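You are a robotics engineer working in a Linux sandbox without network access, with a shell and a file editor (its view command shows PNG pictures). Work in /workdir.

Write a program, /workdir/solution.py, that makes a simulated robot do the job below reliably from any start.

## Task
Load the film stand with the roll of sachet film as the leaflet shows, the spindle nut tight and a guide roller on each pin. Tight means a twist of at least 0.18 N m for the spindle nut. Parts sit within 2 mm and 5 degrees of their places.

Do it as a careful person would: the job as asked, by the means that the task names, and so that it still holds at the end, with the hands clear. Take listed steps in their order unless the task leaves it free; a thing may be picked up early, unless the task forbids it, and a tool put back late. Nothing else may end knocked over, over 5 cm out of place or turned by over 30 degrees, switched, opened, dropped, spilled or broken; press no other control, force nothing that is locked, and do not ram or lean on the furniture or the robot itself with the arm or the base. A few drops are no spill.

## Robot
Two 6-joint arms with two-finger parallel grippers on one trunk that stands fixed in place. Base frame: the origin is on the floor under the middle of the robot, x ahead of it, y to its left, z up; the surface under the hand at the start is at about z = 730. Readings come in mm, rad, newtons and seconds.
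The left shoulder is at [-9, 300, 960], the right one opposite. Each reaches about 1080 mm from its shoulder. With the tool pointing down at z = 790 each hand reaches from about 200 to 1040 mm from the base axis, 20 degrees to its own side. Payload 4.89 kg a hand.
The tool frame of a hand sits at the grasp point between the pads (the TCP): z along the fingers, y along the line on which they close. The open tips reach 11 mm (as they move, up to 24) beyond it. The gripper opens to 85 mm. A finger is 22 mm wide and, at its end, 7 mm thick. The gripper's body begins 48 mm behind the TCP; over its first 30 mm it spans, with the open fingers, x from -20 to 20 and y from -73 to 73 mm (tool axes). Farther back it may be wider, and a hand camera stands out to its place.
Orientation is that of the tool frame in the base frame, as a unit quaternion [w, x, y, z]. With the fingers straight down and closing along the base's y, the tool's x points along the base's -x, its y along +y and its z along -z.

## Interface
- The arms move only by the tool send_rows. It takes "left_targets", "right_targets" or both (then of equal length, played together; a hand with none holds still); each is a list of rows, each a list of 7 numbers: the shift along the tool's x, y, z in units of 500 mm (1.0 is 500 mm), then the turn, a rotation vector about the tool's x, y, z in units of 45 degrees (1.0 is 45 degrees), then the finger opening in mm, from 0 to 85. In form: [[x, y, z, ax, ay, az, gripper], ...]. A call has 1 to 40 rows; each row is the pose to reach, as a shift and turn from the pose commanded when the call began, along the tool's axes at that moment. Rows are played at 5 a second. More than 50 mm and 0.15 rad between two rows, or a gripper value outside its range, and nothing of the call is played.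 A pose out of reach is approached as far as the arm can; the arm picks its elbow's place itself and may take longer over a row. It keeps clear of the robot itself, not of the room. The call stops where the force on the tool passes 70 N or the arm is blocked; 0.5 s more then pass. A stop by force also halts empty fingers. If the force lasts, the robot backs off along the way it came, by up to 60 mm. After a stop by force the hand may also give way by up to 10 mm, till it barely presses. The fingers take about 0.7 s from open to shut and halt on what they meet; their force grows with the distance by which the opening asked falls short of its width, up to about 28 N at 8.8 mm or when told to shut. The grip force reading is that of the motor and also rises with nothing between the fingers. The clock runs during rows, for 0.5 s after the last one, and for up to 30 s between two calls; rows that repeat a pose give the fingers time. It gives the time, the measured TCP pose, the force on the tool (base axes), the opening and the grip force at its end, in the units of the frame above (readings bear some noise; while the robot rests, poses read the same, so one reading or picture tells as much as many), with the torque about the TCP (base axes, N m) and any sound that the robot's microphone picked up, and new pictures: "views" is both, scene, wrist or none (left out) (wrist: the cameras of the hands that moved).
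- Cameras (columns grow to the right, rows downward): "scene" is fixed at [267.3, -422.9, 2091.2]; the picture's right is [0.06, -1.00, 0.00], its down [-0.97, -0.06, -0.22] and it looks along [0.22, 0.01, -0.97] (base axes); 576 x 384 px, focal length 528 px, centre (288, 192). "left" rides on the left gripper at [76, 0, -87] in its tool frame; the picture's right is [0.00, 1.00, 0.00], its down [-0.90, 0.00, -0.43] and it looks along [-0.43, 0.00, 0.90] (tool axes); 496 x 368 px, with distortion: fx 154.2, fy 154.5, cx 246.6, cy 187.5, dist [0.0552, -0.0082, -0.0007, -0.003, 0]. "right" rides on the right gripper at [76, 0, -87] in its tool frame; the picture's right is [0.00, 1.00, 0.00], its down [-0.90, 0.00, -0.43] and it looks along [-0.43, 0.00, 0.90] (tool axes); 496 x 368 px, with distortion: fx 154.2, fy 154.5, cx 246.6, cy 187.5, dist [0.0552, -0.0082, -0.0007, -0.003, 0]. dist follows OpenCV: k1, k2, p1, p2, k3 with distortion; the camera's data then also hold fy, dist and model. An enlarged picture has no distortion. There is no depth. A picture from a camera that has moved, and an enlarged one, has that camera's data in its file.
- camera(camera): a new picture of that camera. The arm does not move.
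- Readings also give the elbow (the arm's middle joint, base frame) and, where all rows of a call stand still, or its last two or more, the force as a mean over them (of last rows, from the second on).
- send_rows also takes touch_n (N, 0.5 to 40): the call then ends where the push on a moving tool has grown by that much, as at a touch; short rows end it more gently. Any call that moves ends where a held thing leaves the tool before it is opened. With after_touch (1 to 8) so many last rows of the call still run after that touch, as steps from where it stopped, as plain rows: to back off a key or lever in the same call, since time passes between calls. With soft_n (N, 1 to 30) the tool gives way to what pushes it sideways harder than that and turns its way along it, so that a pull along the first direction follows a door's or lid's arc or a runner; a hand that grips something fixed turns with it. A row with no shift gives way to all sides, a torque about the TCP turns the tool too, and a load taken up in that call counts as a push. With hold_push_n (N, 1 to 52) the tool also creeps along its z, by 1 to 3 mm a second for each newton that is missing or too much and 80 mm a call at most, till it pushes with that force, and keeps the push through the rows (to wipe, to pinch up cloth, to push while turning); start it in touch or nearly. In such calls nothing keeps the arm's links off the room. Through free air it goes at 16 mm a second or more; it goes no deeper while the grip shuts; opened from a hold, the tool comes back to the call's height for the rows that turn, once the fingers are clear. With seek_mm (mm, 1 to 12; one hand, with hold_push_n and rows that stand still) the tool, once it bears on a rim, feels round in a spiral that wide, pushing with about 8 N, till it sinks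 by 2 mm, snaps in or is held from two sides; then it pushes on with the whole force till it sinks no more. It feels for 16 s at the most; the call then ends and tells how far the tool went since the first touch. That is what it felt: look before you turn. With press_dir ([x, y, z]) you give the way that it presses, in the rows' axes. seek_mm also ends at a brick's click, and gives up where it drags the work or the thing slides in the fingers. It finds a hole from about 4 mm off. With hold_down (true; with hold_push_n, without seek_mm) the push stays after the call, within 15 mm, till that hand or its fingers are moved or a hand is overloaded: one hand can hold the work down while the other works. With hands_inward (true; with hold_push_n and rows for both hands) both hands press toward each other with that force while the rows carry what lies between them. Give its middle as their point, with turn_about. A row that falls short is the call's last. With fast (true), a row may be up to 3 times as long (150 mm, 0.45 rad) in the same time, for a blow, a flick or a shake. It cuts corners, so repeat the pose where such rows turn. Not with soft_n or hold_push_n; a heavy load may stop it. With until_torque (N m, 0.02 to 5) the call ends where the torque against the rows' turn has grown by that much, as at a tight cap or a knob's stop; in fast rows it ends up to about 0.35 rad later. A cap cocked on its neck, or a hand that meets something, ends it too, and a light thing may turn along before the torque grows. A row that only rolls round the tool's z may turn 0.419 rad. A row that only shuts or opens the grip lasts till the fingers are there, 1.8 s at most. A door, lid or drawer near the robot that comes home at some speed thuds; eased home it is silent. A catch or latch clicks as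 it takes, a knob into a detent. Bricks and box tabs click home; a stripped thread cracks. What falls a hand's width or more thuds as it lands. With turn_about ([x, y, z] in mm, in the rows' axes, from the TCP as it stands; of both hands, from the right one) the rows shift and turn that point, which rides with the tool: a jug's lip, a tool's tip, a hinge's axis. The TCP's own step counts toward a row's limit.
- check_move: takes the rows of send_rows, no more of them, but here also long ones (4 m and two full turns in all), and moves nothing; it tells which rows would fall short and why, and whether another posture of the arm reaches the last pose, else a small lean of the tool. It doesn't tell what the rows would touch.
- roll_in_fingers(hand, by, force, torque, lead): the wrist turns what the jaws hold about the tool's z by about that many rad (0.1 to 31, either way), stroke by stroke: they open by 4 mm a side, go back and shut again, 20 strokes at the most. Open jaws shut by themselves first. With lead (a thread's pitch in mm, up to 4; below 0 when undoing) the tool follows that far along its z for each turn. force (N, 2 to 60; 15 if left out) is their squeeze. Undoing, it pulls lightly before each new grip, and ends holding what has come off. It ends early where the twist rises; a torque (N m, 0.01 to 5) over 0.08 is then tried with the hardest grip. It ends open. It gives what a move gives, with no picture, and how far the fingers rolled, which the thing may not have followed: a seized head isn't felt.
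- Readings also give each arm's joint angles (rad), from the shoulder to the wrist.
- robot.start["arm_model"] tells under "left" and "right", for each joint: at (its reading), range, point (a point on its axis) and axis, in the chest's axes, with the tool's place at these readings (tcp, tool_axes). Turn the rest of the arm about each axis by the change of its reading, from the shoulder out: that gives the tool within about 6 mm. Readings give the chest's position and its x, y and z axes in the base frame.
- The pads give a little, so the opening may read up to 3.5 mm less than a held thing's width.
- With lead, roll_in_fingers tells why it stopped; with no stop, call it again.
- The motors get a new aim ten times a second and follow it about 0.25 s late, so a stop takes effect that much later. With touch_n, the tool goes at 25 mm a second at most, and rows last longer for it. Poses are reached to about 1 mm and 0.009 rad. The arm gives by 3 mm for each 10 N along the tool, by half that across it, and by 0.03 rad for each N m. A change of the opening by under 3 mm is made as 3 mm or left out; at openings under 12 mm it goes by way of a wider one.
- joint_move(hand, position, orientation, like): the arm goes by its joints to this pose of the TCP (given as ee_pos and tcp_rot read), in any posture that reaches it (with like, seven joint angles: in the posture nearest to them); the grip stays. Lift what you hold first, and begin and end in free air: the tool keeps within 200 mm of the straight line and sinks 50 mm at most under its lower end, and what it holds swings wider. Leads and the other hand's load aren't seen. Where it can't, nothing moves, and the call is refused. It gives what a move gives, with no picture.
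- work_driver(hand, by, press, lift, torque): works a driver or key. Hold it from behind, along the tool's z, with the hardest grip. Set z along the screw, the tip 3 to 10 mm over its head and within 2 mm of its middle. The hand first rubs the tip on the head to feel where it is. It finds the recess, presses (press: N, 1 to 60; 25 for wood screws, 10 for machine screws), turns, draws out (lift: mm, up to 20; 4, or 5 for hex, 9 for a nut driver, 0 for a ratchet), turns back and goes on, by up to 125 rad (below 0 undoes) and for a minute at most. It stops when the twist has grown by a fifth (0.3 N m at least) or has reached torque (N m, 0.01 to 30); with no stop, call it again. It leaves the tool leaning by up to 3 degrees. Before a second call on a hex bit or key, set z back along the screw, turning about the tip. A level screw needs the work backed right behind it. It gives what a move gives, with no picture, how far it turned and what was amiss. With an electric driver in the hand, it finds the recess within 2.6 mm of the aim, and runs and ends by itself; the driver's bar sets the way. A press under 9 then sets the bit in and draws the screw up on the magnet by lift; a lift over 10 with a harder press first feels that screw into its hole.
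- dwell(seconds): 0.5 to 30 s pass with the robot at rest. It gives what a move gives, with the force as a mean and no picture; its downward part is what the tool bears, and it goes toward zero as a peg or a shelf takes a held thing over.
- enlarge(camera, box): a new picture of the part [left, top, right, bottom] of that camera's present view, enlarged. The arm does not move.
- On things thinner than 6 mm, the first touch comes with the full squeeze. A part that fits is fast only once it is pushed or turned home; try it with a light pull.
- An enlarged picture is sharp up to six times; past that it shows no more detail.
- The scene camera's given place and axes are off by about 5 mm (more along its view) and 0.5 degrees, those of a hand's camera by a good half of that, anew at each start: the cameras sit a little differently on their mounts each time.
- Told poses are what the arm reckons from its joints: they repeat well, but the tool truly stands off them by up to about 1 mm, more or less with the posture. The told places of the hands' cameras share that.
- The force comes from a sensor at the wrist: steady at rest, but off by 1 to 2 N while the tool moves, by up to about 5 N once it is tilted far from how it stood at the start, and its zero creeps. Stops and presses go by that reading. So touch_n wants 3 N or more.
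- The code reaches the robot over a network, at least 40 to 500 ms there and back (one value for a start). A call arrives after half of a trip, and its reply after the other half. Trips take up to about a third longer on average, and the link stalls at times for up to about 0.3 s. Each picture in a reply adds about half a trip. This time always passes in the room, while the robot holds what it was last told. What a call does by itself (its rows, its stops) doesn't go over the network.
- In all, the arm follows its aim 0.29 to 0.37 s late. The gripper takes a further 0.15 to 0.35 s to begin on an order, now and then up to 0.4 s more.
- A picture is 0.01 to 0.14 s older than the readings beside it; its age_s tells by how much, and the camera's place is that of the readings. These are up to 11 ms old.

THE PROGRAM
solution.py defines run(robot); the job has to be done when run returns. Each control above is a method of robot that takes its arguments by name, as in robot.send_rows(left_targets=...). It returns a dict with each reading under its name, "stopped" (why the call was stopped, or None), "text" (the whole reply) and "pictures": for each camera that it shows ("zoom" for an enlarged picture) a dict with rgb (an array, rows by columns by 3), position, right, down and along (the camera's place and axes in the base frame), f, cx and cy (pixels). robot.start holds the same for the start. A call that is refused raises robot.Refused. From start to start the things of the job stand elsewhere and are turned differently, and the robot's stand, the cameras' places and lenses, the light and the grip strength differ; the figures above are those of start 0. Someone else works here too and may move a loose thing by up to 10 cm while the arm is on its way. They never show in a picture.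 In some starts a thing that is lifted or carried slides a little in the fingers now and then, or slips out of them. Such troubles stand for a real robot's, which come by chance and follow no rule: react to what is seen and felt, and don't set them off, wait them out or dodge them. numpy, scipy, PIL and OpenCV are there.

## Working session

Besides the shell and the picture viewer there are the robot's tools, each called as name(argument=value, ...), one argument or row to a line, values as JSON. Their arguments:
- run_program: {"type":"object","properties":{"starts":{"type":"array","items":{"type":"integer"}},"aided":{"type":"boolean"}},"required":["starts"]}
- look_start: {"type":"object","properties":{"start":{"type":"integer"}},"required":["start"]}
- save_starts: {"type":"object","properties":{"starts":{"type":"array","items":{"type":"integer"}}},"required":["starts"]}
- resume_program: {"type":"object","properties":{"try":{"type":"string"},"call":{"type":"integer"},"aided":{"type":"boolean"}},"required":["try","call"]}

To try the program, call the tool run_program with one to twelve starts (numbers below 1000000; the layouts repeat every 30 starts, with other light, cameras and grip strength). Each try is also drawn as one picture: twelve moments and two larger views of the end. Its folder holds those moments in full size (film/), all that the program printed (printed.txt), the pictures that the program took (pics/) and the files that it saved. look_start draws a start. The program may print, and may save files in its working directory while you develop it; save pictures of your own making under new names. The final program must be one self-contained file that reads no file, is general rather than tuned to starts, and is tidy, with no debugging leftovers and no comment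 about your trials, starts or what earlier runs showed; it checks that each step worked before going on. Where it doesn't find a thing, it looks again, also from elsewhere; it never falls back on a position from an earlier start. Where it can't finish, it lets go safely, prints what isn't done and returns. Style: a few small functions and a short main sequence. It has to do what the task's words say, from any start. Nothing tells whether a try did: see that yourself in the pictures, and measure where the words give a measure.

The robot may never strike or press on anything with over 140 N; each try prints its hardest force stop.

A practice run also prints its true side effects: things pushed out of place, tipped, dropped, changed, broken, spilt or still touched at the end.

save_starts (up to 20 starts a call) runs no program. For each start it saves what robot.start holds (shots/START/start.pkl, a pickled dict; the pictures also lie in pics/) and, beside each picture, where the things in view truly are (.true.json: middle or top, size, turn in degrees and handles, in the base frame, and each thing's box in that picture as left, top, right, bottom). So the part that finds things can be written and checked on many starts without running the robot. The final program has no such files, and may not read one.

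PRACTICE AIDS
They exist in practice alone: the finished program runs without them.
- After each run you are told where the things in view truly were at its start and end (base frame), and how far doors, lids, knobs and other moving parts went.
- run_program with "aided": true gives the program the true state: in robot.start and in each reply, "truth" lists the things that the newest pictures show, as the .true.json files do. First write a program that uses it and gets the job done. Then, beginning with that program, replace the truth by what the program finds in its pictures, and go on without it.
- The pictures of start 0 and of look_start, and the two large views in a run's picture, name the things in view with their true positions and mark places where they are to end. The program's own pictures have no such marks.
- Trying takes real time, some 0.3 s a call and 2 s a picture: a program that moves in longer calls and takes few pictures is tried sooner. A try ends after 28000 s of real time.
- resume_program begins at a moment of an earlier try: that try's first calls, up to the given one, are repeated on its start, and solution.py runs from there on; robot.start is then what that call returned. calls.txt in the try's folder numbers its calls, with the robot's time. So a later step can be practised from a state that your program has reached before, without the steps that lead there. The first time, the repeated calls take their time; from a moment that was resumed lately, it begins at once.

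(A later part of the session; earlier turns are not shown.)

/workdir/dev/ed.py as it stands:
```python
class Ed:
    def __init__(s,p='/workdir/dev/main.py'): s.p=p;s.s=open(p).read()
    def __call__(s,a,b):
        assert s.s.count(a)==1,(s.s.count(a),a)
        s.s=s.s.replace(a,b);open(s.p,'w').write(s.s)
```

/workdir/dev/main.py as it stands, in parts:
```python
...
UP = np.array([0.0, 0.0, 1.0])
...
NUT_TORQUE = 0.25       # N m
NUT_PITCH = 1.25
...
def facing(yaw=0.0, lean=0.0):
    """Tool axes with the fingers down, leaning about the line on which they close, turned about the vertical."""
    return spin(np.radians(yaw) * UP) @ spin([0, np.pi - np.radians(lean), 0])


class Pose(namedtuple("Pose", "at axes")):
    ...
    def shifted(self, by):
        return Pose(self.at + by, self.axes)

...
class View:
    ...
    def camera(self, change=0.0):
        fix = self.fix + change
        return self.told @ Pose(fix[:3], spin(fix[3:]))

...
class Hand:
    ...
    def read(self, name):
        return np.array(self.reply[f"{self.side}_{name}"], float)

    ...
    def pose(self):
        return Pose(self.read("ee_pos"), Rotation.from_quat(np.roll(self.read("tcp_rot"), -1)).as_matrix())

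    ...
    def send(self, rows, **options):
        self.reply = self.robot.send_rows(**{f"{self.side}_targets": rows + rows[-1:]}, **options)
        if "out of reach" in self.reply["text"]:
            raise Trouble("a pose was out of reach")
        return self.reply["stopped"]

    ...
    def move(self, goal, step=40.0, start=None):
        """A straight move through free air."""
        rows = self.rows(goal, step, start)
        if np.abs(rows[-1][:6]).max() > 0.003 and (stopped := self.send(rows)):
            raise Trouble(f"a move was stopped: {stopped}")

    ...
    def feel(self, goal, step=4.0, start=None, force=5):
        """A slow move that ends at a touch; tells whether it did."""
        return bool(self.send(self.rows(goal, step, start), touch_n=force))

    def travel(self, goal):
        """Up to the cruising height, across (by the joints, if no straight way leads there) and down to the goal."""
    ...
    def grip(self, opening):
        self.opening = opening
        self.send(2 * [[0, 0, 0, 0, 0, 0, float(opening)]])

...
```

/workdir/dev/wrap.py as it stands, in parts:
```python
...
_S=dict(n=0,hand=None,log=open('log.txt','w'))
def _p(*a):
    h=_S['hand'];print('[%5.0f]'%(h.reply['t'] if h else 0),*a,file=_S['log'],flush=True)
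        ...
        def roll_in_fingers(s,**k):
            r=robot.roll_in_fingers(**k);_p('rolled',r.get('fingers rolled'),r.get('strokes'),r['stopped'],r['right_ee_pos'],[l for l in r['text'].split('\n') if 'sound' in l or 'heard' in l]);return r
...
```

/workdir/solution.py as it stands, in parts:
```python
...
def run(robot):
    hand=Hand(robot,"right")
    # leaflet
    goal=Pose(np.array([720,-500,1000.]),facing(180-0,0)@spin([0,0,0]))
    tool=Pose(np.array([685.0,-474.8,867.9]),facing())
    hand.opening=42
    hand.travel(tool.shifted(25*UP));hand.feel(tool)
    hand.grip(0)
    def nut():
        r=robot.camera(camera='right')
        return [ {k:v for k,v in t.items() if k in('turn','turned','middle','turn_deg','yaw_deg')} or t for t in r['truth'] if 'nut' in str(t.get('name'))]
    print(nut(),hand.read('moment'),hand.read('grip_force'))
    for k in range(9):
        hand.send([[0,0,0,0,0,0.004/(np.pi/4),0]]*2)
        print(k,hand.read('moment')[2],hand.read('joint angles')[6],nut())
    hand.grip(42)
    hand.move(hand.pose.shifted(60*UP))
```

```bash
cd /workdir && sed -i 's/0.004\/(np.pi\/4)/0.003\/(np.pi\/4)/; s/for k in range(9):/for k in range(14):/' solution.py && sed -i "s/return \[ {k:v.*/return [str(t)[:150] for t in r['truth'] if 'nut' in str(t)]/" solution.py && tail -18 solution.py
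```

```text
def run(robot):
    hand=Hand(robot,"right")
    # leaflet
    goal=Pose(np.array([720,-500,1000.]),facing(180-0,0)@spin([0,0,0]))
    tool=Pose(np.array([685.0,-474.8,867.9]),facing())
    hand.opening=42
    hand.travel(tool.shifted(25*UP));hand.feel(tool)
    hand.grip(0)
    def nut():
        r=robot.camera(camera='right')
        return [str(t)[:150] for t in r['truth'] if 'nut' in str(t)]
    print(nut(),hand.read('moment'),hand.read('grip_force'))
    for k in range(14):
        hand.send([[0,0,0,0,0,0.003/(np.pi/4),0]]*2)
        print(k,hand.read('moment')[2],hand.read('joint angles')[6],nut())
    hand.grip(42)
    hand.move(hand.pose.shifted(60*UP))
```

resume_program(
  try="034_start265",
  call=304,
  aided=true,
)

```text
start 265: the program ran to its end; ended at 603 s after 37 calls; force stops 0; side effects: none; picture: runs/035_start265/film.png
truly, at the start (base frame, mm): cork brake ring middle [594.0, -670.0, 744.0], turned 99.0 degrees; flanged hub middle [783.0, -350.0, 750.0], turned -163.0 degrees; film roll middle [500.0, -653.0, 768.0], turned -167.0 degrees; clamping cone middle [653.0, -850.0, 750.0], turned -55.0 degrees; guide roller middle [766.0, -214.0, 771.0], turned 23.0 degrees; guide roller middle [607.0, -213.0, 771.0], turned -172.0 degrees; spindle nut middle [811.0, -608.0, 748.0], turned 81.0 degrees; film stand base middle [685.0, -510.0, 798.0], turned -90.0 degrees; film stand work board middle [675.0, -510.0, 741.0], turned -90.0 degrees; kitchen scale tare button middle [614.0, 295.0, 779.0], slid to -0.0 (shut 0.0, open 2.0)
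truly, at the end (base frame, mm): flanged hub middle [685.0, -475.0, 772.0], turned -169.0 degrees; film roll middle [685.0, -475.0, 797.0], turned -168.0 degrees; clamping cone middle [685.0, -475.0, 827.0], turned -55.0 degrees; guide roller middle [659.0, -550.0, 785.0], turned 53.0 degrees; guide roller middle [707.0, -582.0, 785.0], turned -172.0 degrees; spindle nut middle [685.0, -475.0, 846.0], turned 67.0 degrees; film stand base middle [685.0, -510.0, 798.0], turned -90.0 degrees; film stand work board middle [675.0, -510.0, 741.0], turned -90.0 degrees; film stand leaflet middle [947.0, -510.0, 863.0], turned -90.0 degrees; kitchen scale tare button middle [614.0, 295.0, 779.0], slid to -0.0 (shut 0.0, open 2.0); kitchen scale middle [700.0, 350.0, 769.0], turned -90.0 degrees
truly, parts that move: kitchen scale tare button slides from 0 (shut) to 2 (open) mm: -0 at the start, -0 to -0 on the way, -0 at the end
["{'name': 'spindle nut', 'centre': [685.0, -475.0, 846.0], 'size': [28.0, 28.0, 16.0], 'yaw': 67.0, 'tilt': 0, 'foot_top_z': [838.0, 854.0]}"] [ 0.25  0.04 -0.07] 38.3
0 0.03 -0.298 ["{'name': 'spindle nut', 'centre': [685.0, -475.0, 846.0], 'size': [28.0, 28.0, 16.0], 'yaw': 67.0, 'tilt': 0, 'foot_top_z': [838.0, 854.0]}"]
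1 0.04 -0.298 ["{'name': 'spindle nut', 'centre': [685.0, -475.0, 846.0], 'size': [28.0, 28.0, 16.0], 'yaw': 67.0, 'tilt': 0, 'foot_top_z': [838.0, 854.0]}"]
2 0.12 -0.293 ["{'name': 'spindle nut', 'centre': [685.0, -475.0, 846.0], 'size': [28.0, 28.0, 16.0], 'yaw': 67.0, 'tilt': 0, 'foot_top_z': [838.0, 854.0]}"]
3 0.05 -0.291 ["{'name': 'spindle nut', 'centre': [685.0, -475.0, 846.0], 'size': [28.0, 28.0, 16.0], 'yaw': 67.0, 'tilt': 0, 'foot_top_z': [838.0, 854.0]}"]
4 0.05 -0.29 ["{'name': 'spindle nut', 'centre': [685.0, -475.0, 846.0], 'size': [28.0, 28.0, 16.0], 'yaw': 67.0, 'tilt': 0, 'foot_top_z': [838.0, 854.0]}"]
5 0.12 -0.284 ["{'name': 'spindle nut', 'centre': [685.0, -475.0, 846.0], 'size': [28.0, 28.0, 16.0], 'yaw': 67.0, 'tilt': 0, 'foot_top_z': [838.0, 854.0]}"]
6 0.05 -0.283 ["{'name': 'spindle nut', 'centre': [685.0, -475.0, 846.0], 'size': [28.0, 28.0, 16.0], 'yaw': 67.0, 'tilt': 0, 'foot_top_z': [838.0, 854.0]}"]
7 0.08 -0.281 ["{'name': 'spindle nut', 'centre': [685.0, -475.0, 846.0], 'size': [28.0, 28.0, 16.0], 'yaw': 67.0, 'tilt': 0, 'foot_top_z': [838.0, 854.0]}"]
8 0.08 -0.276 ["{'name': 'spindle nut', 'centre': [685.0, -475.0, 846.0], 'size': [28.0, 28.0, 16.0], 'yaw': 67.0, 'tilt': 0, 'foot_top_z': [838.0, 854.0]}"]
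9 0.03 -0.272 ["{'name': 'spindle nut', 'centre': [685.0, -475.0, 846.0], 'size': [28.0, 28.0, 16.0], 'yaw': 67.0, 'tilt': 0, 'foot_top_z': [838.0, 854.0]}"]
10 -0.09 -0.272 ["{'name': 'spindle nut', 'centre': [685.0, -475.0, 846.0], 'size': [28.0, 28.0, 16.0], 'yaw': 67.0, 'tilt': 0, 'foot_top_z': [838.0, 854.0]}"]
11 0.02 -0.267 ["{'name': 'spindle nut', 'centre': [685.0, -475.0, 846.0], 'size': [28.0, 28.0, 16.0], 'yaw': 67.0, 'tilt': 0, 'foot_top_z': [838.0, 854.0]}"]
12 0.08 -0.264 ["{'name': 'spindle nut', 'centre': [685.0, -475.0, 846.0], 'size': [28.0, 28.0, 16.0], 'yaw': 67.0, 'tilt': 0, 'foot_top_z': [838.0, 854.0]}"]
13 0.01 -0.262 ["{'name': 'spindle nut', 'centre': [685.0, -475.0, 846.0], 'size': [28.0, 28.0, 16.0], 'yaw': 67.0, 'tilt': 0, 'foot_top_z': [838.0, 854.0]}"]
```

```bash
cd /workdir && cat dev/main.py > solution.py; cat >> solution.py <<'EOF'

def run(robot):
    hand=Hand(robot,"right")
    hand.travel(Pose(np.array([560,-400,1000.]),facing()))
    c=[t for t in robot.camera(camera='right')['truth'] if 'nut' in t['name']][0]['centre']
    tool=Pose(np.array([c[0],c[1],865.]),facing())
    hand.opening=42
    hand.travel(tool.shifted(25*UP));hand.feel(tool)
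    def mz(): return np.mean([robot.dwell(seconds=.5)['right_moment'][2] for _ in range(12)])
    def nut(): return [t['yaw'] for t in robot.camera(camera='right')['truth'] if 'nut' in t['name']]
    z=mz()
    hand.grip(0)
    out=[(round(mz()-z,2),nut())]
    for k in range(14):
        hand.send([[0,0,0,0,0,0.025/(np.pi/4),0]]*2)
        out.append((round(mz()-z,2),nut()))
    print(' '.join('%.2f:%d'%(a,b[0]) for a,b in out))
    hand.grip(42)
    hand.move(hand.pose.shifted(60*UP))
EOF
```

```text
(no output)
```

resume_program(
  try="034_start265",
  call=304,
  aided=true,
)

```text
start 265: the program ran to its end; ended at 846 s after 233 calls; force stops 0; side effects: none; picture: runs/036_start265/film.png
truly, at the start (base frame, mm): cork brake ring middle [594.0, -670.0, 744.0], turned 99.0 degrees; flanged hub middle [783.0, -350.0, 750.0], turned -163.0 degrees; film roll middle [500.0, -653.0, 768.0], turned -167.0 degrees; clamping cone middle [653.0, -850.0, 750.0], turned -55.0 degrees; guide roller middle [766.0, -214.0, 771.0], turned 23.0 degrees; guide roller middle [607.0, -213.0, 771.0], turned -172.0 degrees; spindle nut middle [811.0, -608.0, 748.0], turned 81.0 degrees; film stand base middle [685.0, -510.0, 798.0], turned -90.0 degrees; film stand work board middle [675.0, -510.0, 741.0], turned -90.0 degrees; kitchen scale tare button middle [614.0, 295.0, 779.0], slid to -0.0 (shut 0.0, open 2.0)
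truly, at the end (base frame, mm): flanged hub middle [685.0, -475.0, 772.0], turned -169.0 degrees; film roll middle [685.0, -475.0, 797.0], turned -168.0 degrees; clamping cone middle [685.0, -475.0, 827.0], turned -55.0 degrees; guide roller middle [659.0, -550.0, 785.0], turned 53.0 degrees; guide roller middle [707.0, -582.0, 785.0], turned -172.0 degrees; spindle nut middle [685.0, -475.0, 846.0], turned 61.0 degrees; film stand base middle [685.0, -510.0, 798.0], turned -90.0 degrees; film stand work board middle [675.0, -510.0, 741.0], turned -90.0 degrees; film stand leaflet middle [947.0, -510.0, 863.0], turned -90.0 degrees; kitchen scale tare button middle [614.0, 295.0, 779.0], slid to -0.0 (shut 0.0, open 2.0); kitchen scale middle [700.0, 350.0, 769.0], turned -90.0 degrees
truly, parts that move: kitchen scale tare button slides from 0 (shut) to 2 (open) mm: -0 at the start, -0 to -0 on the way, -0 at the end
-0.01:67 0.02:67 -0.03:67 -0.03:67 -0.07:67 -0.06:68 -0.02:68 0.02:67 0.06:66 0.04:65 0.10:64 0.08:63 0.10:62 0.08:62 0.10:61
```

```bash
cd /workdir && cat dev/main.py > solution.py; cat >> solution.py <<'EOF'

def run(robot):
    hand=Hand(robot,"right")
    f=open('log.txt','w')
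    hand.travel(Pose(np.array([560,-400,1000.]),facing()))
    c=[t for t in robot.camera(camera='right')['truth'] if 'nut' in t['name']][0]['centre']
    tool=Pose(np.array([c[0],c[1],865.]),facing())
    hand.opening=42
    hand.travel(tool.shifted(25*UP));hand.feel(tool)
    def mz(n=8):
        r=[robot.dwell(seconds=.5) for _ in range(n)]
        m=np.array([x['right_moment'] for x in r]);F=np.array([x['right_wrist_force'] for x in r])
        return 'Mz %.3f sd %.3f  Mxy %s F %s gap %.1f grip %.1f'%(m[:,2].mean(),m[:,2].std(),m[:,:2].mean(0).round(2),F.mean(0).round(1),r[-1]['right_finger_gap'],r[-1]['right_grip_force'])
    def nut(): return [t['yaw'] for t in robot.camera(camera='right')['truth'] if 'nut' in t['name']]
    def log(tag): print(tag,'hand %.1f'%np.degrees(np.arctan2(-hand.pose.axes[0,1],hand.pose.axes[1,1])),nut(),mz(),file=f,flush=True)
    log('open');hand.grip(0);log('shut')
    for k in range(14):
        hand.send([[0,0,0,0,0,0.06/(np.pi/4),0]]*2);log('cw')
    hand.grip(42);log('open');hand.grip(0);log('shut')
    for k in range(16):
        hand.send([[0,0,0,0,0,-0.08/(np.pi/4),0]]*2);log('ccw')
    hand.grip(42);log('open')
    hand.move(hand.pose.shifted(60*UP))
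EOF
```

```text
(no output)
```

resume_program(
  try="034_start265",
  call=304,
  aided=true,
)

```text
start 265: the program ran to its end; ended at 986 s after 359 calls; force stops 0; side effects: none; picture: runs/037_start265/film.png
truly, at the start (base frame, mm): cork brake ring middle [594.0, -670.0, 744.0], turned 99.0 degrees; flanged hub middle [783.0, -350.0, 750.0], turned -163.0 degrees; film roll middle [500.0, -653.0, 768.0], turned -167.0 degrees; clamping cone middle [653.0, -850.0, 750.0], turned -55.0 degrees; guide roller middle [766.0, -214.0, 771.0], turned 23.0 degrees; guide roller middle [607.0, -213.0, 771.0], turned -172.0 degrees; spindle nut middle [811.0, -608.0, 748.0], turned 81.0 degrees; film stand base middle [685.0, -510.0, 798.0], turned -90.0 degrees; film stand work board middle [675.0, -510.0, 741.0], turned -90.0 degrees; kitchen scale tare button middle [614.0, 295.0, 779.0], slid to -0.0 (shut 0.0, open 2.0)
truly, at the end (base frame, mm): flanged hub middle [685.0, -475.0, 772.0], turned -168.0 degrees; film roll middle [685.0, -475.0, 797.0], turned -167.0 degrees; clamping cone middle [685.0, -475.0, 827.0], turned -55.0 degrees; guide roller middle [659.0, -550.0, 785.0], turned 53.0 degrees; guide roller middle [707.0, -582.0, 785.0], turned -172.0 degrees; spindle nut middle [685.0, -475.0, 846.0], turned 126.0 degrees; film stand base middle [685.0, -510.0, 798.0], turned -90.0 degrees; film stand work board middle [675.0, -510.0, 741.0], turned -90.0 degrees; film stand leaflet middle [947.0, -510.0, 863.0], turned -90.0 degrees; kitchen scale tare button middle [614.0, 295.0, 779.0], slid to -0.0 (shut 0.0, open 2.0); kitchen scale middle [700.0, 350.0, 769.0], turned -90.0 degrees
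truly, parts that move: kitchen scale tare button slides from 0 (shut) to 2 (open) mm: -0 at the start, -0 to -0 on the way, -0 at the end
```

```bash
cd /workdir && cat runs/037_start265/log.txt; grep rolled runs/034_start265/log.txt; grep "on rod spindle" runs/034_start265/log.txt
```

```text
open hand -0.1 [67.0] Mz -0.003 sd 0.004  Mxy [0.01 0.04] F [ 0.4 -0.2  0.8] gap 42.4 grip 0.0
shut hand -0.1 [67.0] Mz 0.014 sd 0.040  Mxy [-0.06  0.05] F [ 0.4 -0.5  0.6] gap 28.0 grip 37.6
cw hand -3.6 [67.0] Mz 0.001 sd 0.045  Mxy [-0.16  0.12] F [1.  0.5 0.5] gap 28.0 grip 37.8
cw hand -6.8 [67.0] Mz -0.062 sd 0.044  Mxy [0.06 0.09] F [ 0.8 -0.4  0.7] gap 27.6 grip 38.4
cw hand -10.4 [67.0] Mz 0.037 sd 0.045  Mxy [-0.06  0.12] F [0.9 0.1 0.6] gap 27.6 grip 37.6
cw hand -13.7 [64.0] Mz 0.048 sd 0.065  Mxy [0.05 0.09] F [ 0.6 -0.2  1. ] gap 27.2 grip 37.3
cw hand -16.8 [63.0] Mz 0.080 sd 0.065  Mxy [-0.01  0.07] F [0.4 0.  0.6] gap 27.6 grip 37.5
cw hand -20.3 [61.0] Mz 0.115 sd 0.056  Mxy [-0.06  0.11] F [ 0.5 -0.4  0.7] gap 27.6 grip 38.2
cw hand -24.0 [59.0] Mz 0.133 sd 0.053  Mxy [-0.07  0.1 ] F [-0.  -0.5  0.2] gap 27.6 grip 37.9
cw hand -27.2 [59.0] Mz 0.060 sd 0.038  Mxy [0.12 0.06] F [ 1.3 -0.2  0.3] gap 28.0 grip 37.8
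cw hand -30.7 [58.0] Mz 0.025 sd 0.074  Mxy [0.06 0.04] F [0.7 0.1 0.7] gap 28.0 grip 37.9
cw hand -34.6 [58.0] Mz -0.011 sd 0.051  Mxy [-0.04  0.07] F [0.7 0.5 0.1] gap 28.0 grip 37.4
cw hand -37.9 [58.0] Mz -0.062 sd 0.037  Mxy [-0.03  0.06] F [0.  0.1 0.4] gap 27.6 grip 37.7
cw hand -41.2 [59.0] Mz -0.048 sd 0.050  Mxy [-0.04 -0.  ] F [ 0.4  0.3 -0. ] gap 27.6 grip 38.1
cw hand -44.5 [59.0] Mz 0.024 sd 0.048  Mxy [-0.05  0.02] F [ 0.1 -0.2  0.3] gap 27.6 grip 38.1
cw hand -47.9 [59.0] Mz 0.076 sd 0.047  Mxy [-0.03 -0.03] F [-0.   0.3  0.8] gap 27.6 grip 37.6
open hand -48.3 [58.0] Mz -0.025 sd 0.007  Mxy [-0.02 -0.02] F [-0.   0.2  0.5] gap 42.4 grip 0.0
shut hand -48.2 [58.0] Mz 0.030 sd 0.055  Mxy [-0.01 -0.05] F [-0.4  0.5  1.2] gap 27.6 grip 37.4
ccw hand -44.3 [59.0] Mz -0.045 sd 0.050  Mxy [ 0.02 -0.02] F [0.1 0.  0.8] gap 27.6 grip 38.3
ccw hand -39.8 [61.0] Mz -0.094 sd 0.048  Mxy [-0.04  0.01] F [ 0.2 -0.2  0.8] gap 27.6 grip 37.5
ccw hand -35.2 [65.0] Mz -0.089 sd 0.036  Mxy [0.08 0.04] F [ 0.2 -0.4  0.7] gap 27.6 grip 37.9
ccw hand -30.4 [70.0] Mz -0.061 sd 0.038  Mxy [0.02 0.01] F [ 0.2 -0.1  0.8] gap 27.2 grip 37.5
ccw hand -25.8 [75.0] Mz -0.029 sd 0.036  Mxy [-0.03  0.02] F [0.4 0.1 0.4] gap 27.2 grip 38.2
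ccw hand -21.2 [80.0] Mz -0.030 sd 0.012  Mxy [0.06 0.05] F [ 0.5 -0.5  0. ] gap 27.2 grip 37.4
ccw hand -16.6 [85.0] Mz -0.038 sd 0.007  Mxy [0.02 0.12] F [ 1.  -0.2  0.8] gap 27.2 grip 37.3
ccw hand -11.9 [89.0] Mz -0.048 sd 0.007  Mxy [0.04 0.08] F [ 0.7 -0.3  1.3] gap 27.2 grip 37.7
ccw hand -7.3 [94.0] Mz -0.041 sd 0.003  Mxy [0.04 0.06] F [ 0.7 -0.3  0.5] gap 27.2 grip 37.9
ccw hand -2.6 [98.0] Mz -0.044 sd 0.005  Mxy [0.08 0.08] F [ 0.7 -0.6  0.8] gap 27.2 grip 37.4
ccw hand 2.1 [103.0] Mz -0.039 sd 0.003  Mxy [0.05 0.11] F [ 1.  -0.3  0.7] gap 27.2 grip 38.3
ccw hand 6.4 [108.0] Mz -0.035 sd 0.005  Mxy [0.02 0.06] F [ 0.6 -0.2  0.7] gap 27.2 grip 38.5
ccw hand 10.9 [112.0] Mz -0.033 sd 0.004  Mxy [0.04 0.07] F [ 0.7 -0.3  0.4] gap 27.2 grip 37.6
ccw hand 15.7 [117.0] Mz -0.028 sd 0.004  Mxy [0.05 0.07] F [ 0.6 -0.3  0.4] gap 27.2 grip 37.8
ccw hand 20.1 [121.0] Mz -0.039 sd 0.003  Mxy [0.04 0.12] F [ 1.  -0.2  0.1] gap 27.2 grip 38.0
ccw hand 24.8 [126.0] Mz -0.039 sd 0.003  Mxy [0.08 0.06] F [ 0.6 -0.6  0.2] gap 27.2 grip 37.4
open hand 24.8 [126.0] Mz -0.033 sd 0.004  Mxy [0.09 0.07] F [ 0.6 -0.6  0. ] gap 42.4 grip 0.1
[  277] rolled 18.675 7 None [685.1, -475.0, 872.4] []
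[  359] rolled 18.675 7 None [685.2, -474.8, 868.6] []
[  440] rolled 0.314 2 the twist at the wrist rose to the torque asked for [685.0, -474.8, 867.9] []
[  269] on rod spindle nut [-0.3  0.4  8. ] tilt 0.7
[  272] on rod spindle nut [-0.4  0.2  8.2] tilt 1.0
[  355] on rod spindle nut [-0.6  0.4  4.7] tilt 1.0
[  436] on rod spindle nut [-0.3  0.2  0.8] tilt 0.7
[  461] on rod spindle nut [-0.6  0.3  0.9] tilt 0.8
```

```bash
cd /workdir && cat dev/main.py > solution.py; cat >> solution.py <<'EOF'

def run(robot):
    hand=Hand(robot,"right")
    f=open('log.txt','w')
    hand.travel(Pose(np.array([560,-400,1000.]),facing()))
    c=[t for t in robot.camera(camera='right')['truth'] if 'nut' in t['name']][0]['centre']
    tool=Pose(np.array([c[0],c[1],867.]),facing())
    hand.opening=42
    hand.travel(tool.shifted(25*UP));hand.feel(tool)
    def nut(): return [t['yaw'] for t in robot.camera(camera='right')['truth'] if 'nut' in t['name']][0]
    def yaw(): return np.degrees(np.arctan2(-hand.pose.axes[0,1],hand.pose.axes[1,1]))
    def turn(a,n=1,**o):
        hand.reply=robot.send_rows(right_targets=[[0,0,0,0,0,a/45*k/n,hand.opening] for k in range(1,n+1)],**o);return hand.read('moment')[2]
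    def home(): hand.grip(42);hand.move(tool)
    def loosen():
        home();hand.grip(0);turn(-(105-nut()),8);home()
    for rep in range(2):
        loosen();hand.grip(0);out=[]
        for k in range(16):
            m=turn(6,2);out.append('%d:%.2f'%(nut(),m))
        print('steps',' '.join(out),file=f,flush=True)
    for T in (.1,.15,.2,.3,.4):
        loosen();hand.grip(0);y=yaw();m=turn(100,36,until_torque=T)
        print('until',T,'nut',nut(),'hand %.0f'%(yaw()-y),'Mz',m,hand.reply['stopped'],file=f,flush=True)
    for T in (.1,.18,.25,.3,.35,.45,.6):
        loosen();hand.reply=r=robot.roll_in_fingers(hand='right',by=6,force=15,lead=1.25,torque=T)
        print('roll',T,'nut',nut(),r.get('fingers rolled'),r.get('strokes'),r['stopped'],file=f,flush=True)
    print(r['text'],file=f,flush=True)
    hand.move(hand.pose.shifted(60*UP))
EOF
```

```text
(no output)
```

resume_program(
  try="034_start265",
  call=304,
  aided=true,
)

```text
start 265: the program ran to its end; ended at 973 s after 203 calls; force stops 0; side effects: none; picture: runs/038_start265/film.png
truly, at the start (base frame, mm): cork brake ring middle [594.0, -670.0, 744.0], turned 99.0 degrees; flanged hub middle [783.0, -350.0, 750.0], turned -163.0 degrees; film roll middle [500.0, -653.0, 768.0], turned -167.0 degrees; clamping cone middle [653.0, -850.0, 750.0], turned -55.0 degrees; guide roller middle [766.0, -214.0, 771.0], turned 23.0 degrees; guide roller middle [607.0, -213.0, 771.0], turned -172.0 degrees; spindle nut middle [811.0, -608.0, 748.0], turned 81.0 degrees; film stand base middle [685.0, -510.0, 798.0], turned -90.0 degrees; film stand work board middle [675.0, -510.0, 741.0], turned -90.0 degrees; kitchen scale tare button middle [614.0, 295.0, 779.0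], slid to -0.0 (shut 0.0, open 2.0)
truly, at the end (base frame, mm): flanged hub middle [685.0, -475.0, 772.0], turned -170.0 degrees; film roll middle [685.0, -475.0, 797.0], turned -169.0 degrees; clamping cone middle [685.0, -475.0, 827.0], turned -57.0 degrees; guide roller middle [659.0, -550.0, 785.0], turned 53.0 degrees; guide roller middle [707.0, -582.0, 785.0], turned -172.0 degrees; spindle nut middle [685.0, -475.0, 846.0], turned 56.0 degrees; film stand base middle [685.0, -510.0, 798.0], turned -90.0 degrees; film stand work board middle [675.0, -510.0, 741.0], turned -90.0 degrees; film stand leaflet middle [947.0, -510.0, 863.0], turned -90.0 degrees; kitchen scale tare button middle [614.0, 295.0, 779.0], slid to -0.0 (shut 0.0, open 2.0); kitchen scale middle [700.0, 350.0, 769.0], turned -90.0 degrees
truly, parts that move: kitchen scale tare button slides from 0 (shut) to 2 (open) mm: -0 at the start, -0 to -0 on the way, -0 at the end
```

```bash
cd /workdir && grep -v "^left\|^chest" runs/038_start265/log.txt
```

```text
steps 100:0.02 94:0.03 88:0.04 82:0.08 76:0.13 70:0.19 64:0.22 60:0.32 60:0.22 59:0.10 59:0.28 59:0.35 58:0.24 58:0.09 58:0.22 58:0.31
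steps 96:0.03 90:0.04 84:0.07 78:0.09 72:0.16 68:0.22 64:0.30 60:0.30 60:0.22 60:0.12 60:0.33 59:0.31 59:0.20 59:0.09 59:0.25 58:0.30
until 0.1 nut 86.0 hand -16 Mz -0.11 stopped in row 7 (right hand): the torque grew by the amount asked; the commanded pose is now the measured one
until 0.15 nut 77.0 hand -29 Mz -0.14 stopped in row 11 (right hand): the torque grew by the amount asked; the commanded pose is now the measured one
until 0.2 nut 72.0 hand -33 Mz -0.2 stopped in row 14 (right hand): the torque grew by the amount asked; the commanded pose is now the measured one
until 0.3 nut 65.0 hand -40 Mz -0.18 stopped in row 15 (right hand): the torque grew by the amount asked; the commanded pose is now the measured one
until 0.4 nut 61.0 hand -46 Mz -0.16 stopped in row 18 (right hand): the torque grew by the amount asked; the commanded pose is now the measured one
roll 0.1 nut 82.0 0.157 2 the twist at the wrist rose to the torque asked for
roll 0.18 nut 69.0 0.314 2 the twist at the wrist rose to the torque asked for
roll 0.25 nut 64.0 0.576 2 the twist at the wrist rose to the torque asked for
roll 0.3 nut 63.0 0.593 2 the twist at the wrist rose to the torque asked for
roll 0.35 nut 60.0 0.593 2 the twist at the wrist rose to the torque asked for
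roll 0.45 nut 56.0 3.7 4 the twist at the wrist rose to the torque asked for
roll 0.6 nut 56.0 6.004 3 None
t: 971.5
right_ee_pos: [685.4, -474.8, 866.5]
right_tcp_rot: [-0.001, 0.989, 0.146, 0.0]
right_wrist_force: [0.9, -0.6, -0.1]
right_mean force: [1.03, -0.44, -0.09]
right_moment: [0.09, 0.1, -0.01]
right_finger_gap: 42.0
right_grip_force: 0.0
right_joint angles: [-0.302, 0.478, 0.0, 1.717, 2.194, 1.571, 2.545]
right_elbow: [249.0, -470.9, 1337.0]
fingers rolled: 6.004
strokes: 3
```

```bash
cd /workdir && for d in runs/0[1-3]*; do [ -f $d/log.txt ] || continue; n=$(grep -c "rolled" $d/log.txt); [ $n -gt 0 ] || continue; echo "$(basename $d) F=$(grep picked $d/log.txt | head -1 | awk '{print $NF}') $(grep rolled $d/log.txt | sed -E 's/.*rolled ([0-9.]+) ([0-9]+) (.{0,200}) \[[0-9]+\.[0-9], .*/\1:\3/; s/the twist at the wrist rose to the torque asked for/T/' | tr '\n' ' ')"; done | sort -t= -k2 -n | cut -c1-250
```

```text
038_start265 F= fingers rolled: 6.004 
020_start141 F=20.2 18.5:None 18.5:None 12.235:None 
034_start254 F=20.2 18.5:None 18.5:None 6.859:T 
034_start267 F=20.4 18.675:None 18.675:None 3.944:T 
034_start270 F=21.7 18.5:None 18.5:None 0.873:T 
028_start146 F=21.9 18.5:None 18.5:None 0.768:T 
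030_start203 F=22.5 18.326:None 18.326:None 6.039:T 
030_start219 F=22.7 18.5:None 18.5:None 10.908:T 
030_start209 F=22.8 18.5:None 18.5:None 2.915:T 
030_start228 F=23.7 18.5:None 18.5:None 13.125:T 
030_start200 F=23.8 18.5:None 18.5:None 4.52:T 
030_start213 F=23.9 18.5:None 18.5:None 3.944:T 
030_start235 F=24.5 18.675:None 18.675:None 0.873:T 
034_start262 F=24.6 18.5:None 18.5:None 2.635:T 
030_start218 F=25.3 18.5:None 18.5:None 3.875:T 
017_start68 F=25.7 18.5:None 18.5:None 0.908:T 
017_start85 F=26.9 18.675:None 18.675:None 0.698:T 
030_start232 F=27.2 18.5:None 18.326:None 2.635:T 
019_start136 F=27.5 18.675:None 18.5:None 0.75:T 
016_start0 F=27.8 18.5:None 18.5:None 0.908:T 
030_start201 F=28.5 18.5:None 18.5:None 0.681:T 
034_start266 F=28.5 18.5:None 18.5:None 0.873:T 
034_start272 F=28.5 18.675:None 18.675:None 0.471:T 
018_start99 F=28.7 18.5:None 18.5:None 0.663:T 
018_start102 F=28.9 18.5:None 18.5:None 1.379:T 
017_start63 F=29.6 18.5:None 18.5:None 0.925:T 
018_start91 F=30.2 18.5:None 18.5:None 0.89:T 
018_start103 F=30.8 18.5:None 18.5:None 0.908:T 
034_start258 F=32.6 18.5:None 18.5:None 0.681:T 
018_start92 F=32.8 18.675:None 18.675:None 0.628:T 
030_start204 F=33.3 18.5:None 18.5:None 0.908:T 
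018_start97 F=33.5 18.5:None 18.5:None 1.012:T 
028_start161 F=34.8 18.5:None 18.5:None 0.733:T 
018_start100 F=35.7 18.5:None 18.5:None 2.932:T 
030_start208 F=37.5 18.5:None 18.5:None 0.681:T 
034_start265 F=38.1 18.675:None 18.675:None 0.314:T 
018_start94 F=39.0 18.675:None 18.675:None 0.314:T 
018_start95 F=39.0 18.5:None 18.5:None 0.663:T 
020_start147 F=39.1 18.5:None 18.675:None 2.793:T 
034_start248 F=41.0 18.5:None 18.5:None 0.663:T 
034_start271 F=41.1 18.5:None 18.5:None 0.681:T 
017_start71 F=41.3 18.5:None 18.5:None 0.663:T 
019_start135 F=41.7 18.675:None 18.675:None 18.675:None 18.5:None 18.5:None 18.675:None 6.109:the grip shut on nothing 18.5:None 
034_start260 F=41.7 18.5:None 18.5:None 0.698:T 
018_start104 F=42.5 18.5:None 18.326:None 1.065:T 
018_start96 F=42.5 18.5:None 18.5:None 0.75:T 
017_start82 F=42.7 18.5:None 18.326:None 1.065:T 
019_start139 F=43.8 18.5:None 18.5:None 0.785:T 
034_start251 F=44.2 18.5:None 18.5:None 0.663:T 
```

```bash
cd /workdir && cat > dev/tq_tail.py <<'EOF'

def run(robot):
    hand=Hand(robot,"right")
    f=open('log.txt','w')
    hand.travel(Pose(np.array([560,-400,1000.]),facing()))
    c=[t for t in robot.camera(camera='right')['truth'] if 'nut' in t['name']][0]['centre']
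    tool=Pose(np.array([c[0],c[1],867.]),facing())
    hand.opening=42
    hand.travel(tool.shifted(25*UP));hand.feel(tool)
    def nut0(): return [t['yaw'] for t in robot.camera(camera='right')['truth'] if 'nut' in t['name']][0]
    y0=nut0()
    def nut(): return -((nut0()-y0+180)%360-180)
    def yaw(): return np.degrees(np.arctan2(-hand.pose.axes[0,1],hand.pose.axes[1,1]))
    def turn(a,n=1,**o):
        hand.reply=robot.send_rows(right_targets=[[0,0,0,0,0,a/45*k/n,hand.opening] for k in range(1,n+1)],**o);return hand.read('moment')[2]
    def home(): hand.grip(42);hand.move(tool)
    def loosen():
        for _ in range(4):
            home()
            if nut()<-30: return
            hand.grip(0);turn(-(38+nut()),8)
    def P(*a): print(*a,file=f,flush=True)
    for rep in range(1):
        loosen();z=hand.read('moment')[2];hand.grip(0);out=[]
        for k in range(20):
            m=turn(5,2);out.append('%d:%.2f'%(nut(),m-z))
        P('grip',hand.read('grip_force'),'steps',' '.join(out))
    for n in (20,10,6,4):
        loosen();hand.grip(0);m=turn(90,n,**({'fast':True} if n<6 else {})) if n!=10 else turn(85,10)
        P('turn 90 in',n,'rows: nut',nut(),'Mz',m)
    for T in (.25,.35,.6):
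        loosen();hand.reply=r=robot.roll_in_fingers(hand='right',by=6,force=15,lead=1.25,torque=T)
        P('roll',T,'nut',nut(),r.get('fingers rolled'),r.get('strokes'),r['stopped'])
    hand.move(hand.pose.shifted(60*UP))
EOF
cat dev/main.py dev/tq_tail.py > solution.py; tail -qn1 runs/034_start254/calls.txt runs/034_start267/calls.txt runs/030_start228/calls.txt
```

```text
412 718.1 s send_rows
316 567.4 s send_rows
396 649.1 s send_rows
```

resume_program(
  try="034_start267",
  call=316,
  aided=true,
)

```text
start 267: the program ran to its end; ended at 839 s after 168 calls; force stops 0; side effects: none; picture: runs/039_start267/film.png
truly, at the start (base frame, mm): cork brake ring middle [488.0, -362.0, 744.0], turned -75.0 degrees; flanged hub middle [668.0, -148.0, 750.0], turned -171.0 degrees; film roll middle [561.0, -663.0, 771.0], turned -165.0 degrees; clamping cone middle [484.0, -540.0, 750.0], turned 164.0 degrees; guide roller middle [625.0, -258.0, 771.0], turned -23.0 degrees; guide roller middle [604.0, -48.0, 771.0], turned 101.0 degrees; spindle nut middle [664.0, -735.0, 748.0], turned -180.0 degrees; film stand base middle [635.0, -460.0, 798.0], turned -90.0 degrees; film stand work board middle [625.0, -460.0, 741.0], turned -90.0 degrees
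truly, at the end (base frame, mm): cork brake ring middle [635.0, -425.0, 758.0], turned -81.0 degrees; flanged hub middle [635.0, -425.0, 772.0], turned -170.0 degrees; film roll middle [636.0, -425.0, 797.0], turned -166.0 degrees; clamping cone middle [635.0, -425.0, 827.0], turned 164.0 degrees; guide roller middle [657.0, -532.0, 785.0], turned -23.0 degrees; guide roller middle [609.0, -500.0, 785.0], turned 131.0 degrees; spindle nut middle [635.0, -425.0, 846.0], turned 166.0 degrees; film stand base middle [635.0, -460.0, 798.0], turned -90.0 degrees; film stand work board middle [625.0, -460.0, 741.0], turned -90.0 degrees; film stand leaflet middle [897.0, -460.0, 863.0], turned -90.0 degrees; kitchen scale tare button middle [564.0, 345.0, 779.0], slid to -0.0 (shut 0.0, open 2.0); kitchen scale middle [650.0, 400.0, 769.0], turned -90.0 degrees
truly, parts that move: kitchen scale tare button slides from 0 (shut) to 2 (open) mm: -0 at the start, -0 to -0 on the way, -0 at the end
```

```bash
cd /workdir && cat runs/039_start267/log.txt
```

```text
grip 20.6 steps -32:0.02 -27:0.06 -22:0.06 -17:0.09 -12:0.13 -8:0.12 -8:0.09 -5:0.15 -2:0.20 0:0.25 1:0.20 1:0.15 1:0.08 1:0.10 2:0.22 2:0.18 2:0.15 2:0.09 2:0.19 3:0.25
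turn 90 in 20 rows: nut 1.0 Mz 0.12
turn 90 in 10 rows: nut 1.0 Mz 0.12
turn 90 in 6 rows: nut 2.0 Mz 0.07
turn 90 in 4 rows: nut 4.0 Mz 0.11
roll 0.25 nut 1.0 0.855 2 the twist at the wrist rose to the torque asked for
roll 0.35 nut 5.0 6.004 3 None
roll 0.6 nut 1.0 3.316 4 it turns too hard, or the strokes slip, at about 0.25 N m
```

```bash
cd /workdir && python3 - <<'EOF'
import sys;sys.path.insert(0,'dev')
from ed import Ed
rep=Ed()
rep('''NUT_TORQUE = 0.25       # N m
''','''NUT_TORQUE = 0.25       # N m that the wrist has to feel at the nut
LAST_TORQUE = 0.38      # N m of the last turn, if the fingers can give that much
''')
rep('''    def look(self, point, radius):
''','''    def twist(self, **how):
        """Turn what lies between the fingers, stroke by stroke; tells whether the twist rose to the torque."""
        self.reply = self.robot.roll_in_fingers(hand=self.side, **how)
        return "torque asked" in (self.reply["stopped"] or "")

    def look(self, point, radius):
''')
rep('''        hand.reply = hand.robot.roll_in_fingers(hand=hand.side, by=22, force=15, lead=NUT_PITCH,
                                                torque=NUT_TORQUE if attempt < 4 else 0.85 * NUT_TORQUE)
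        tight = "torque asked" in (hand.reply["stopped"] or "")
''','''        tight = hand.twist(by=22, force=15, lead=NUT_PITCH, torque=NUT_TORQUE if attempt < 4 else 0.85 * NUT_TORQUE)
        if tight:
            hand.twist(by=3, force=60, torque=LAST_TORQUE)
''')
EOF
cat > dev/tq_wrap.py <<'EOF'

_run2=run
def run(robot):
    _run2(robot)
    hand=_S['hand']
    c=[t for t in robot.camera(camera='right')['truth'] if 'nut' in t['name']][0]['centre']
    tool=Pose(np.array([c[0],c[1],867.]),facing())
    hand.opening=42
    hand.travel(tool.shifted(25*UP));hand.feel(tool)
    def nut0(): return [t['yaw'] for t in robot.camera(camera='right')['truth'] if 'nut' in t['name']][0]
    y0=nut0()
    def nut(): return -((nut0()-y0+180)%360-180)
    def turn(a,n=1,**o):
        hand.reply=robot.send_rows(right_targets=[[0,0,0,0,0,a/45*k/n,hand.opening] for k in range(1,n+1)],**o);return hand.read('moment')[2]
    def home(): hand.grip(42);hand.move(tool)
    pts=[]
    for rep in range(2):
        for _ in range(5):
            home()
            if nut()<-38: break
            hand.grip(0);turn(-(46+nut()),8)
        z=hand.read('moment')[2];hand.grip(0);last=nut()
        for k in range(12):
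            m=turn(4,2);n=nut()
            if n-last>=3: pts.append((n,m-z))
            last=n
    p=np.array(pts);q=p[p[:,1]>0.05];a,b=np.polyfit(q[:,0],q[:,1],1)
    _p('MEASURE grip',hand.read('grip_force'),'slope %.4f tight %.3f'%(a,b),' '.join('%d:%.2f'%x for x in sorted(pts)))
    hand.grip(42);hand.move(hand.pose.shifted(60*UP))
EOF
cat dev/main.py dev/wrap.py dev/tq_wrap.py > solution.py
```

```text
(no output)
```

run_program(
  starts=[265,254,94,201,228],
  aided=true,
)

```text
start 265: the program ran to its end; ended at 692 s after 415 calls; force stops 0; side effects: none; picture: runs/040_start265/film.png
truly, at the start (base frame, mm): cork brake ring middle [594.0, -670.0, 744.0], turned 99.0 degrees; flanged hub middle [783.0, -350.0, 750.0], turned -163.0 degrees; film roll middle [500.0, -653.0, 768.0], turned -167.0 degrees; clamping cone middle [653.0, -850.0, 750.0], turned -55.0 degrees; guide roller middle [766.0, -214.0, 771.0], turned 23.0 degrees; guide roller middle [607.0, -213.0, 771.0], turned -172.0 degrees; spindle nut middle [811.0, -608.0, 748.0], turned 81.0 degrees; film stand base middle [685.0, -510.0, 798.0], turned -90.0 degrees; film stand work board middle [675.0, -510.0, 741.0], turned -90.0 degrees; kitchen scale tare button middle [614.0, 295.0, 779.0], slid to -0.0 (shut 0.0, open 2.0)
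truly, at the end (base frame, mm): flanged hub middle [685.0, -475.0, 772.0], turned -170.0 degrees; film roll middle [686.0, -475.0, 797.0], turned -168.0 degrees; clamping cone middle [685.0, -475.0, 827.0], turned -57.0 degrees; guide roller middle [659.0, -550.0, 785.0], turned 53.0 degrees; guide roller middle [708.0, -582.0, 785.0], turned -172.0 degrees; spindle nut middle [685.0, -475.0, 846.0], turned 72.0 degrees; film stand base middle [685.0, -510.0, 798.0], turned -90.0 degrees; film stand work board middle [675.0, -510.0, 741.0], turned -90.0 degrees; film stand leaflet middle [947.0, -510.0, 863.0], turned -90.0 degrees; kitchen scale tare button middle [614.0, 295.0, 779.0], slid to -0.0 (shut 0.0, open 2.0); kitchen scale middle [700.0, 350.0, 769.0], turned -90.0 degrees
truly, parts that move: kitchen scale tare button slides from 0 (shut) to 2 (open) mm: -0 at the start, -0 to -0 on the way, -0 at the end
The film stand is loaded.

start 254: the program crashed; ended at 808 s after 448 calls; force stops 0; side effects: film nut is still touched; picture: runs/040_start254/film.png
truly, at the start (base frame, mm): cork brake ring middle [583.0, -70.0, 744.0], turned 5.0 degrees; flanged hub middle [632.0, 15.0, 750.0], turned -101.0 degrees; film roll middle [590.0, -668.0, 771.0], turned 1.0 degrees; clamping cone middle [452.0, -327.0, 740.0], turned 127.0 degrees; guide roller middle [746.0, -236.0, 771.0], turned -118.0 degrees; guide roller middle [471.0, -43.0, 771.0], turned -17.0 degrees; spindle nut middle [710.0, -539.0, 748.0], turned -104.0 degrees; film stand base middle [635.0, -360.0, 798.0], turned -90.0 degrees; film stand work board middle [625.0, -360.0, 741.0], turned -90.0 degrees; film stand leaflet middle [904.0, -452.0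, 863.0], turned -90.0 degrees
truly, at the end (base frame, mm): cork brake ring middle [635.0, -325.0, 758.0], turned 11.0 degrees; flanged hub middle [635.0, -325.0, 772.0], turned -101.0 degrees; film roll middle [635.0, -325.0, 797.0], turned 1.0 degrees; clamping cone middle [635.0, -325.0, 827.0], turned 127.0 degrees; guide roller middle [657.0, -432.0, 785.0], turned -118.0 degrees; guide roller middle [609.0, -400.0, 785.0], turned 12.0 degrees; spindle nut middle [635.0, -325.0, 846.0], turned -123.0 degrees; film stand base middle [635.0, -360.0, 798.0], turned -90.0 degrees; film stand work board middle [625.0, -360.0, 741.0], turned -90.0 degrees; film stand leaflet middle [904.0, -452.0, 863.0], turned -90.0 degrees; kitchen scale middle [650.0, 500.0, 769.0], turned -90.0 degrees
truly, parts that move: kitchen scale tare button slides from 0 (shut) to 2 (open) mm: -0 at the start, -0 to -0 on the way, -0 at the end
The film stand is loaded.
Traceback (most recent call last):
  File "solution.py", line 1004, in run
    p=np.array(pts);q=p[p[:,1]>0.05];a,b=np.polyfit(q[:,0],q[:,1],1)
                        ~^^^^^
IndexError: too many indices for array: array is 1-dimensional, but 2 were indexed

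start 94: the program ran to its end; ended at 657 s after 417 calls; force stops 0; side effects: none; picture: runs/040_start94/film.png
truly, at the start (base frame, mm): cork brake ring middle [572.0, -37.0, 744.0], turned -53.0 degrees; flanged hub middle [611.0, -206.0, 750.0], turned 50.0 degrees; film roll middle [527.0, -457.0, 771.0], turned -22.0 degrees; clamping cone middle [561.0, -785.0, 750.0], turned 142.0 degrees; guide roller middle [756.0, -491.0, 771.0], turned -153.0 degrees; guide roller middle [537.0, -172.0, 771.0], turned 119.0 degrees; spindle nut middle [677.0, -791.0, 748.0], turned 142.0 degrees; film stand base middle [635.0, -460.0, 798.0], turned -90.0 degrees; film stand work board middle [625.0, -460.0, 741.0], turned -90.0 degrees
truly, at the end (base frame, mm): cork brake ring middle [635.0, -424.0, 758.0], turned -58.0 degrees; flanged hub middle [635.0, -424.0, 772.0], turned 50.0 degrees; film roll middle [636.0, -424.0, 797.0], turned -24.0 degrees; clamping cone middle [635.0, -424.0, 827.0], turned 140.0 degrees; guide roller middle [608.0, -499.0, 785.0], turned -123.0 degrees; guide roller middle [656.0, -531.0, 785.0], turned 118.0 degrees; spindle nut middle [635.0, -424.0, 846.0], turned 123.0 degrees; film stand base middle [635.0, -459.0, 798.0], turned -91.0 degrees; film stand work board middle [625.0, -460.0, 741.0], turned -90.0 degrees; film stand leaflet middle [897.0, -460.0, 863.0], turned -90.0 degrees; kitchen scale tare button middle [564.0, 345.0, 779.0], slid to -0.0 (shut 0.0, open 2.0); kitchen scale middle [650.0, 400.0, 769.0], turned -90.0 degrees
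truly, parts that move: kitchen scale tare button slides from 0 (shut) to 2 (open) mm: -0 at the start, -0 to -0 on the way, -0 at the end
The film stand is loaded.

start 201: the program ran to its end; ended at 625 s after 422 calls; force stops 0; side effects: none; picture: runs/040_start201/film.png
truly, at the start (base frame, mm): cork brake ring middle [558.0, -113.0, 744.0], turned -21.0 degrees; flanged hub middle [644.0, -172.0, 750.0], turned 144.0 degrees; film roll middle [701.0, -625.0, 771.0], turned -22.0 degrees; clamping cone middle [667.0, -701.0, 750.0], turned 104.0 degrees; guide roller middle [728.0, -381.0, 771.0], turned -51.0 degrees; guide roller middle [528.0, -317.0, 771.0], turned -174.0 degrees; spindle nut middle [630.0, -635.0, 748.0], turned -74.0 degrees; film stand base middle [635.0, -410.0, 798.0], turned -90.0 degrees; film stand work board middle [625.0, -410.0, 741.0], turned -90.0 degrees
truly, at the end (base frame, mm): cork brake ring middle [635.0, -375.0, 758.0], turned -20.0 degrees; flanged hub middle [635.0, -376.0, 772.0], turned 145.0 degrees; film roll middle [635.0, -375.0, 797.0], turned -23.0 degrees; clamping cone middle [635.0, -375.0, 827.0], turned 99.0 degrees; guide roller middle [657.0, -483.0, 785.0], turned -52.0 degrees; guide roller middle [609.0, -450.0, 785.0], turned -143.0 degrees; spindle nut middle [635.0, -375.0, 846.0], turned -90.0 degrees; film stand base middle [635.0, -410.0, 798.0], turned -90.0 degrees; film stand work board middle [625.0, -410.0, 741.0], turned -90.0 degrees; film stand leaflet middle [897.0, -410.0, 863.0], turned -90.0 degrees; kitchen scale tare button middle [564.0, 395.0, 779.0], slid to -0.0 (shut 0.0, open 2.0); kitchen scale middle [650.0, 450.0, 769.0], turned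 -90.0 degrees
truly, parts that move: kitchen scale tare button slides from 0 (shut) to 2 (open) mm: -0 at the start, -0 to -0 on the way, -0 at the end
The film stand is loaded.

start 228: the program ran to its end; ended at 675 s after 413 calls; force stops 0; side effects: none; picture: runs/040_start228/film.png
truly, at the start (base frame, mm): cork brake ring middle [460.0, -460.0, 742.0], turned 75.0 degrees; flanged hub middle [722.0, -112.0, 750.0], turned 162.0 degrees; film roll middle [544.0, -735.0, 771.0], turned 33.0 degrees; clamping cone middle [543.0, -390.0, 750.0], turned -72.0 degrees; guide roller middle [761.0, -181.0, 771.0], turned 14.0 degrees; guide roller middle [490.0, -7.0, 771.0], turned 144.0 degrees; spindle nut middle [599.0, -550.0, 748.0], turned -50.0 degrees; film stand base middle [635.0, -410.0, 798.0], turned -90.0 degrees; film stand work board middle [625.0, -410.0, 741.0], turned -90.0 degrees
truly, at the end (base frame, mm): cork brake ring middle [635.0, -375.0, 758.0], turned 80.0 degrees; flanged hub middle [635.0, -375.0, 772.0], turned 163.0 degrees; film roll middle [635.0, -375.0, 797.0], turned 31.0 degrees; clamping cone middle [635.0, -375.0, 827.0], turned -74.0 degrees; guide roller middle [609.0, -450.0, 785.0], turned 44.0 degrees; guide roller middle [657.0, -482.0, 785.0], turned 148.0 degrees; spindle nut middle [635.0, -375.0, 846.0], turned -59.0 degrees; film stand base middle [635.0, -410.0, 798.0], turned -90.0 degrees; film stand work board middle [625.0, -410.0, 741.0], turned -90.0 degrees; film stand leaflet middle [897.0, -410.0, 863.0], turned -90.0 degrees; kitchen scale tare button middle [564.0, 395.0, 779.0], slid to -0.0 (shut 0.0, open 2.0); kitchen scale middle [650.0, 450.0, 769.0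], turned -90.0 degrees
truly, parts that move: kitchen scale tare button slides from 0 (shut) to 2 (open) mm: -0 at the start, -0 to -0 on the way, -0 at the end
The film stand is loaded.
```

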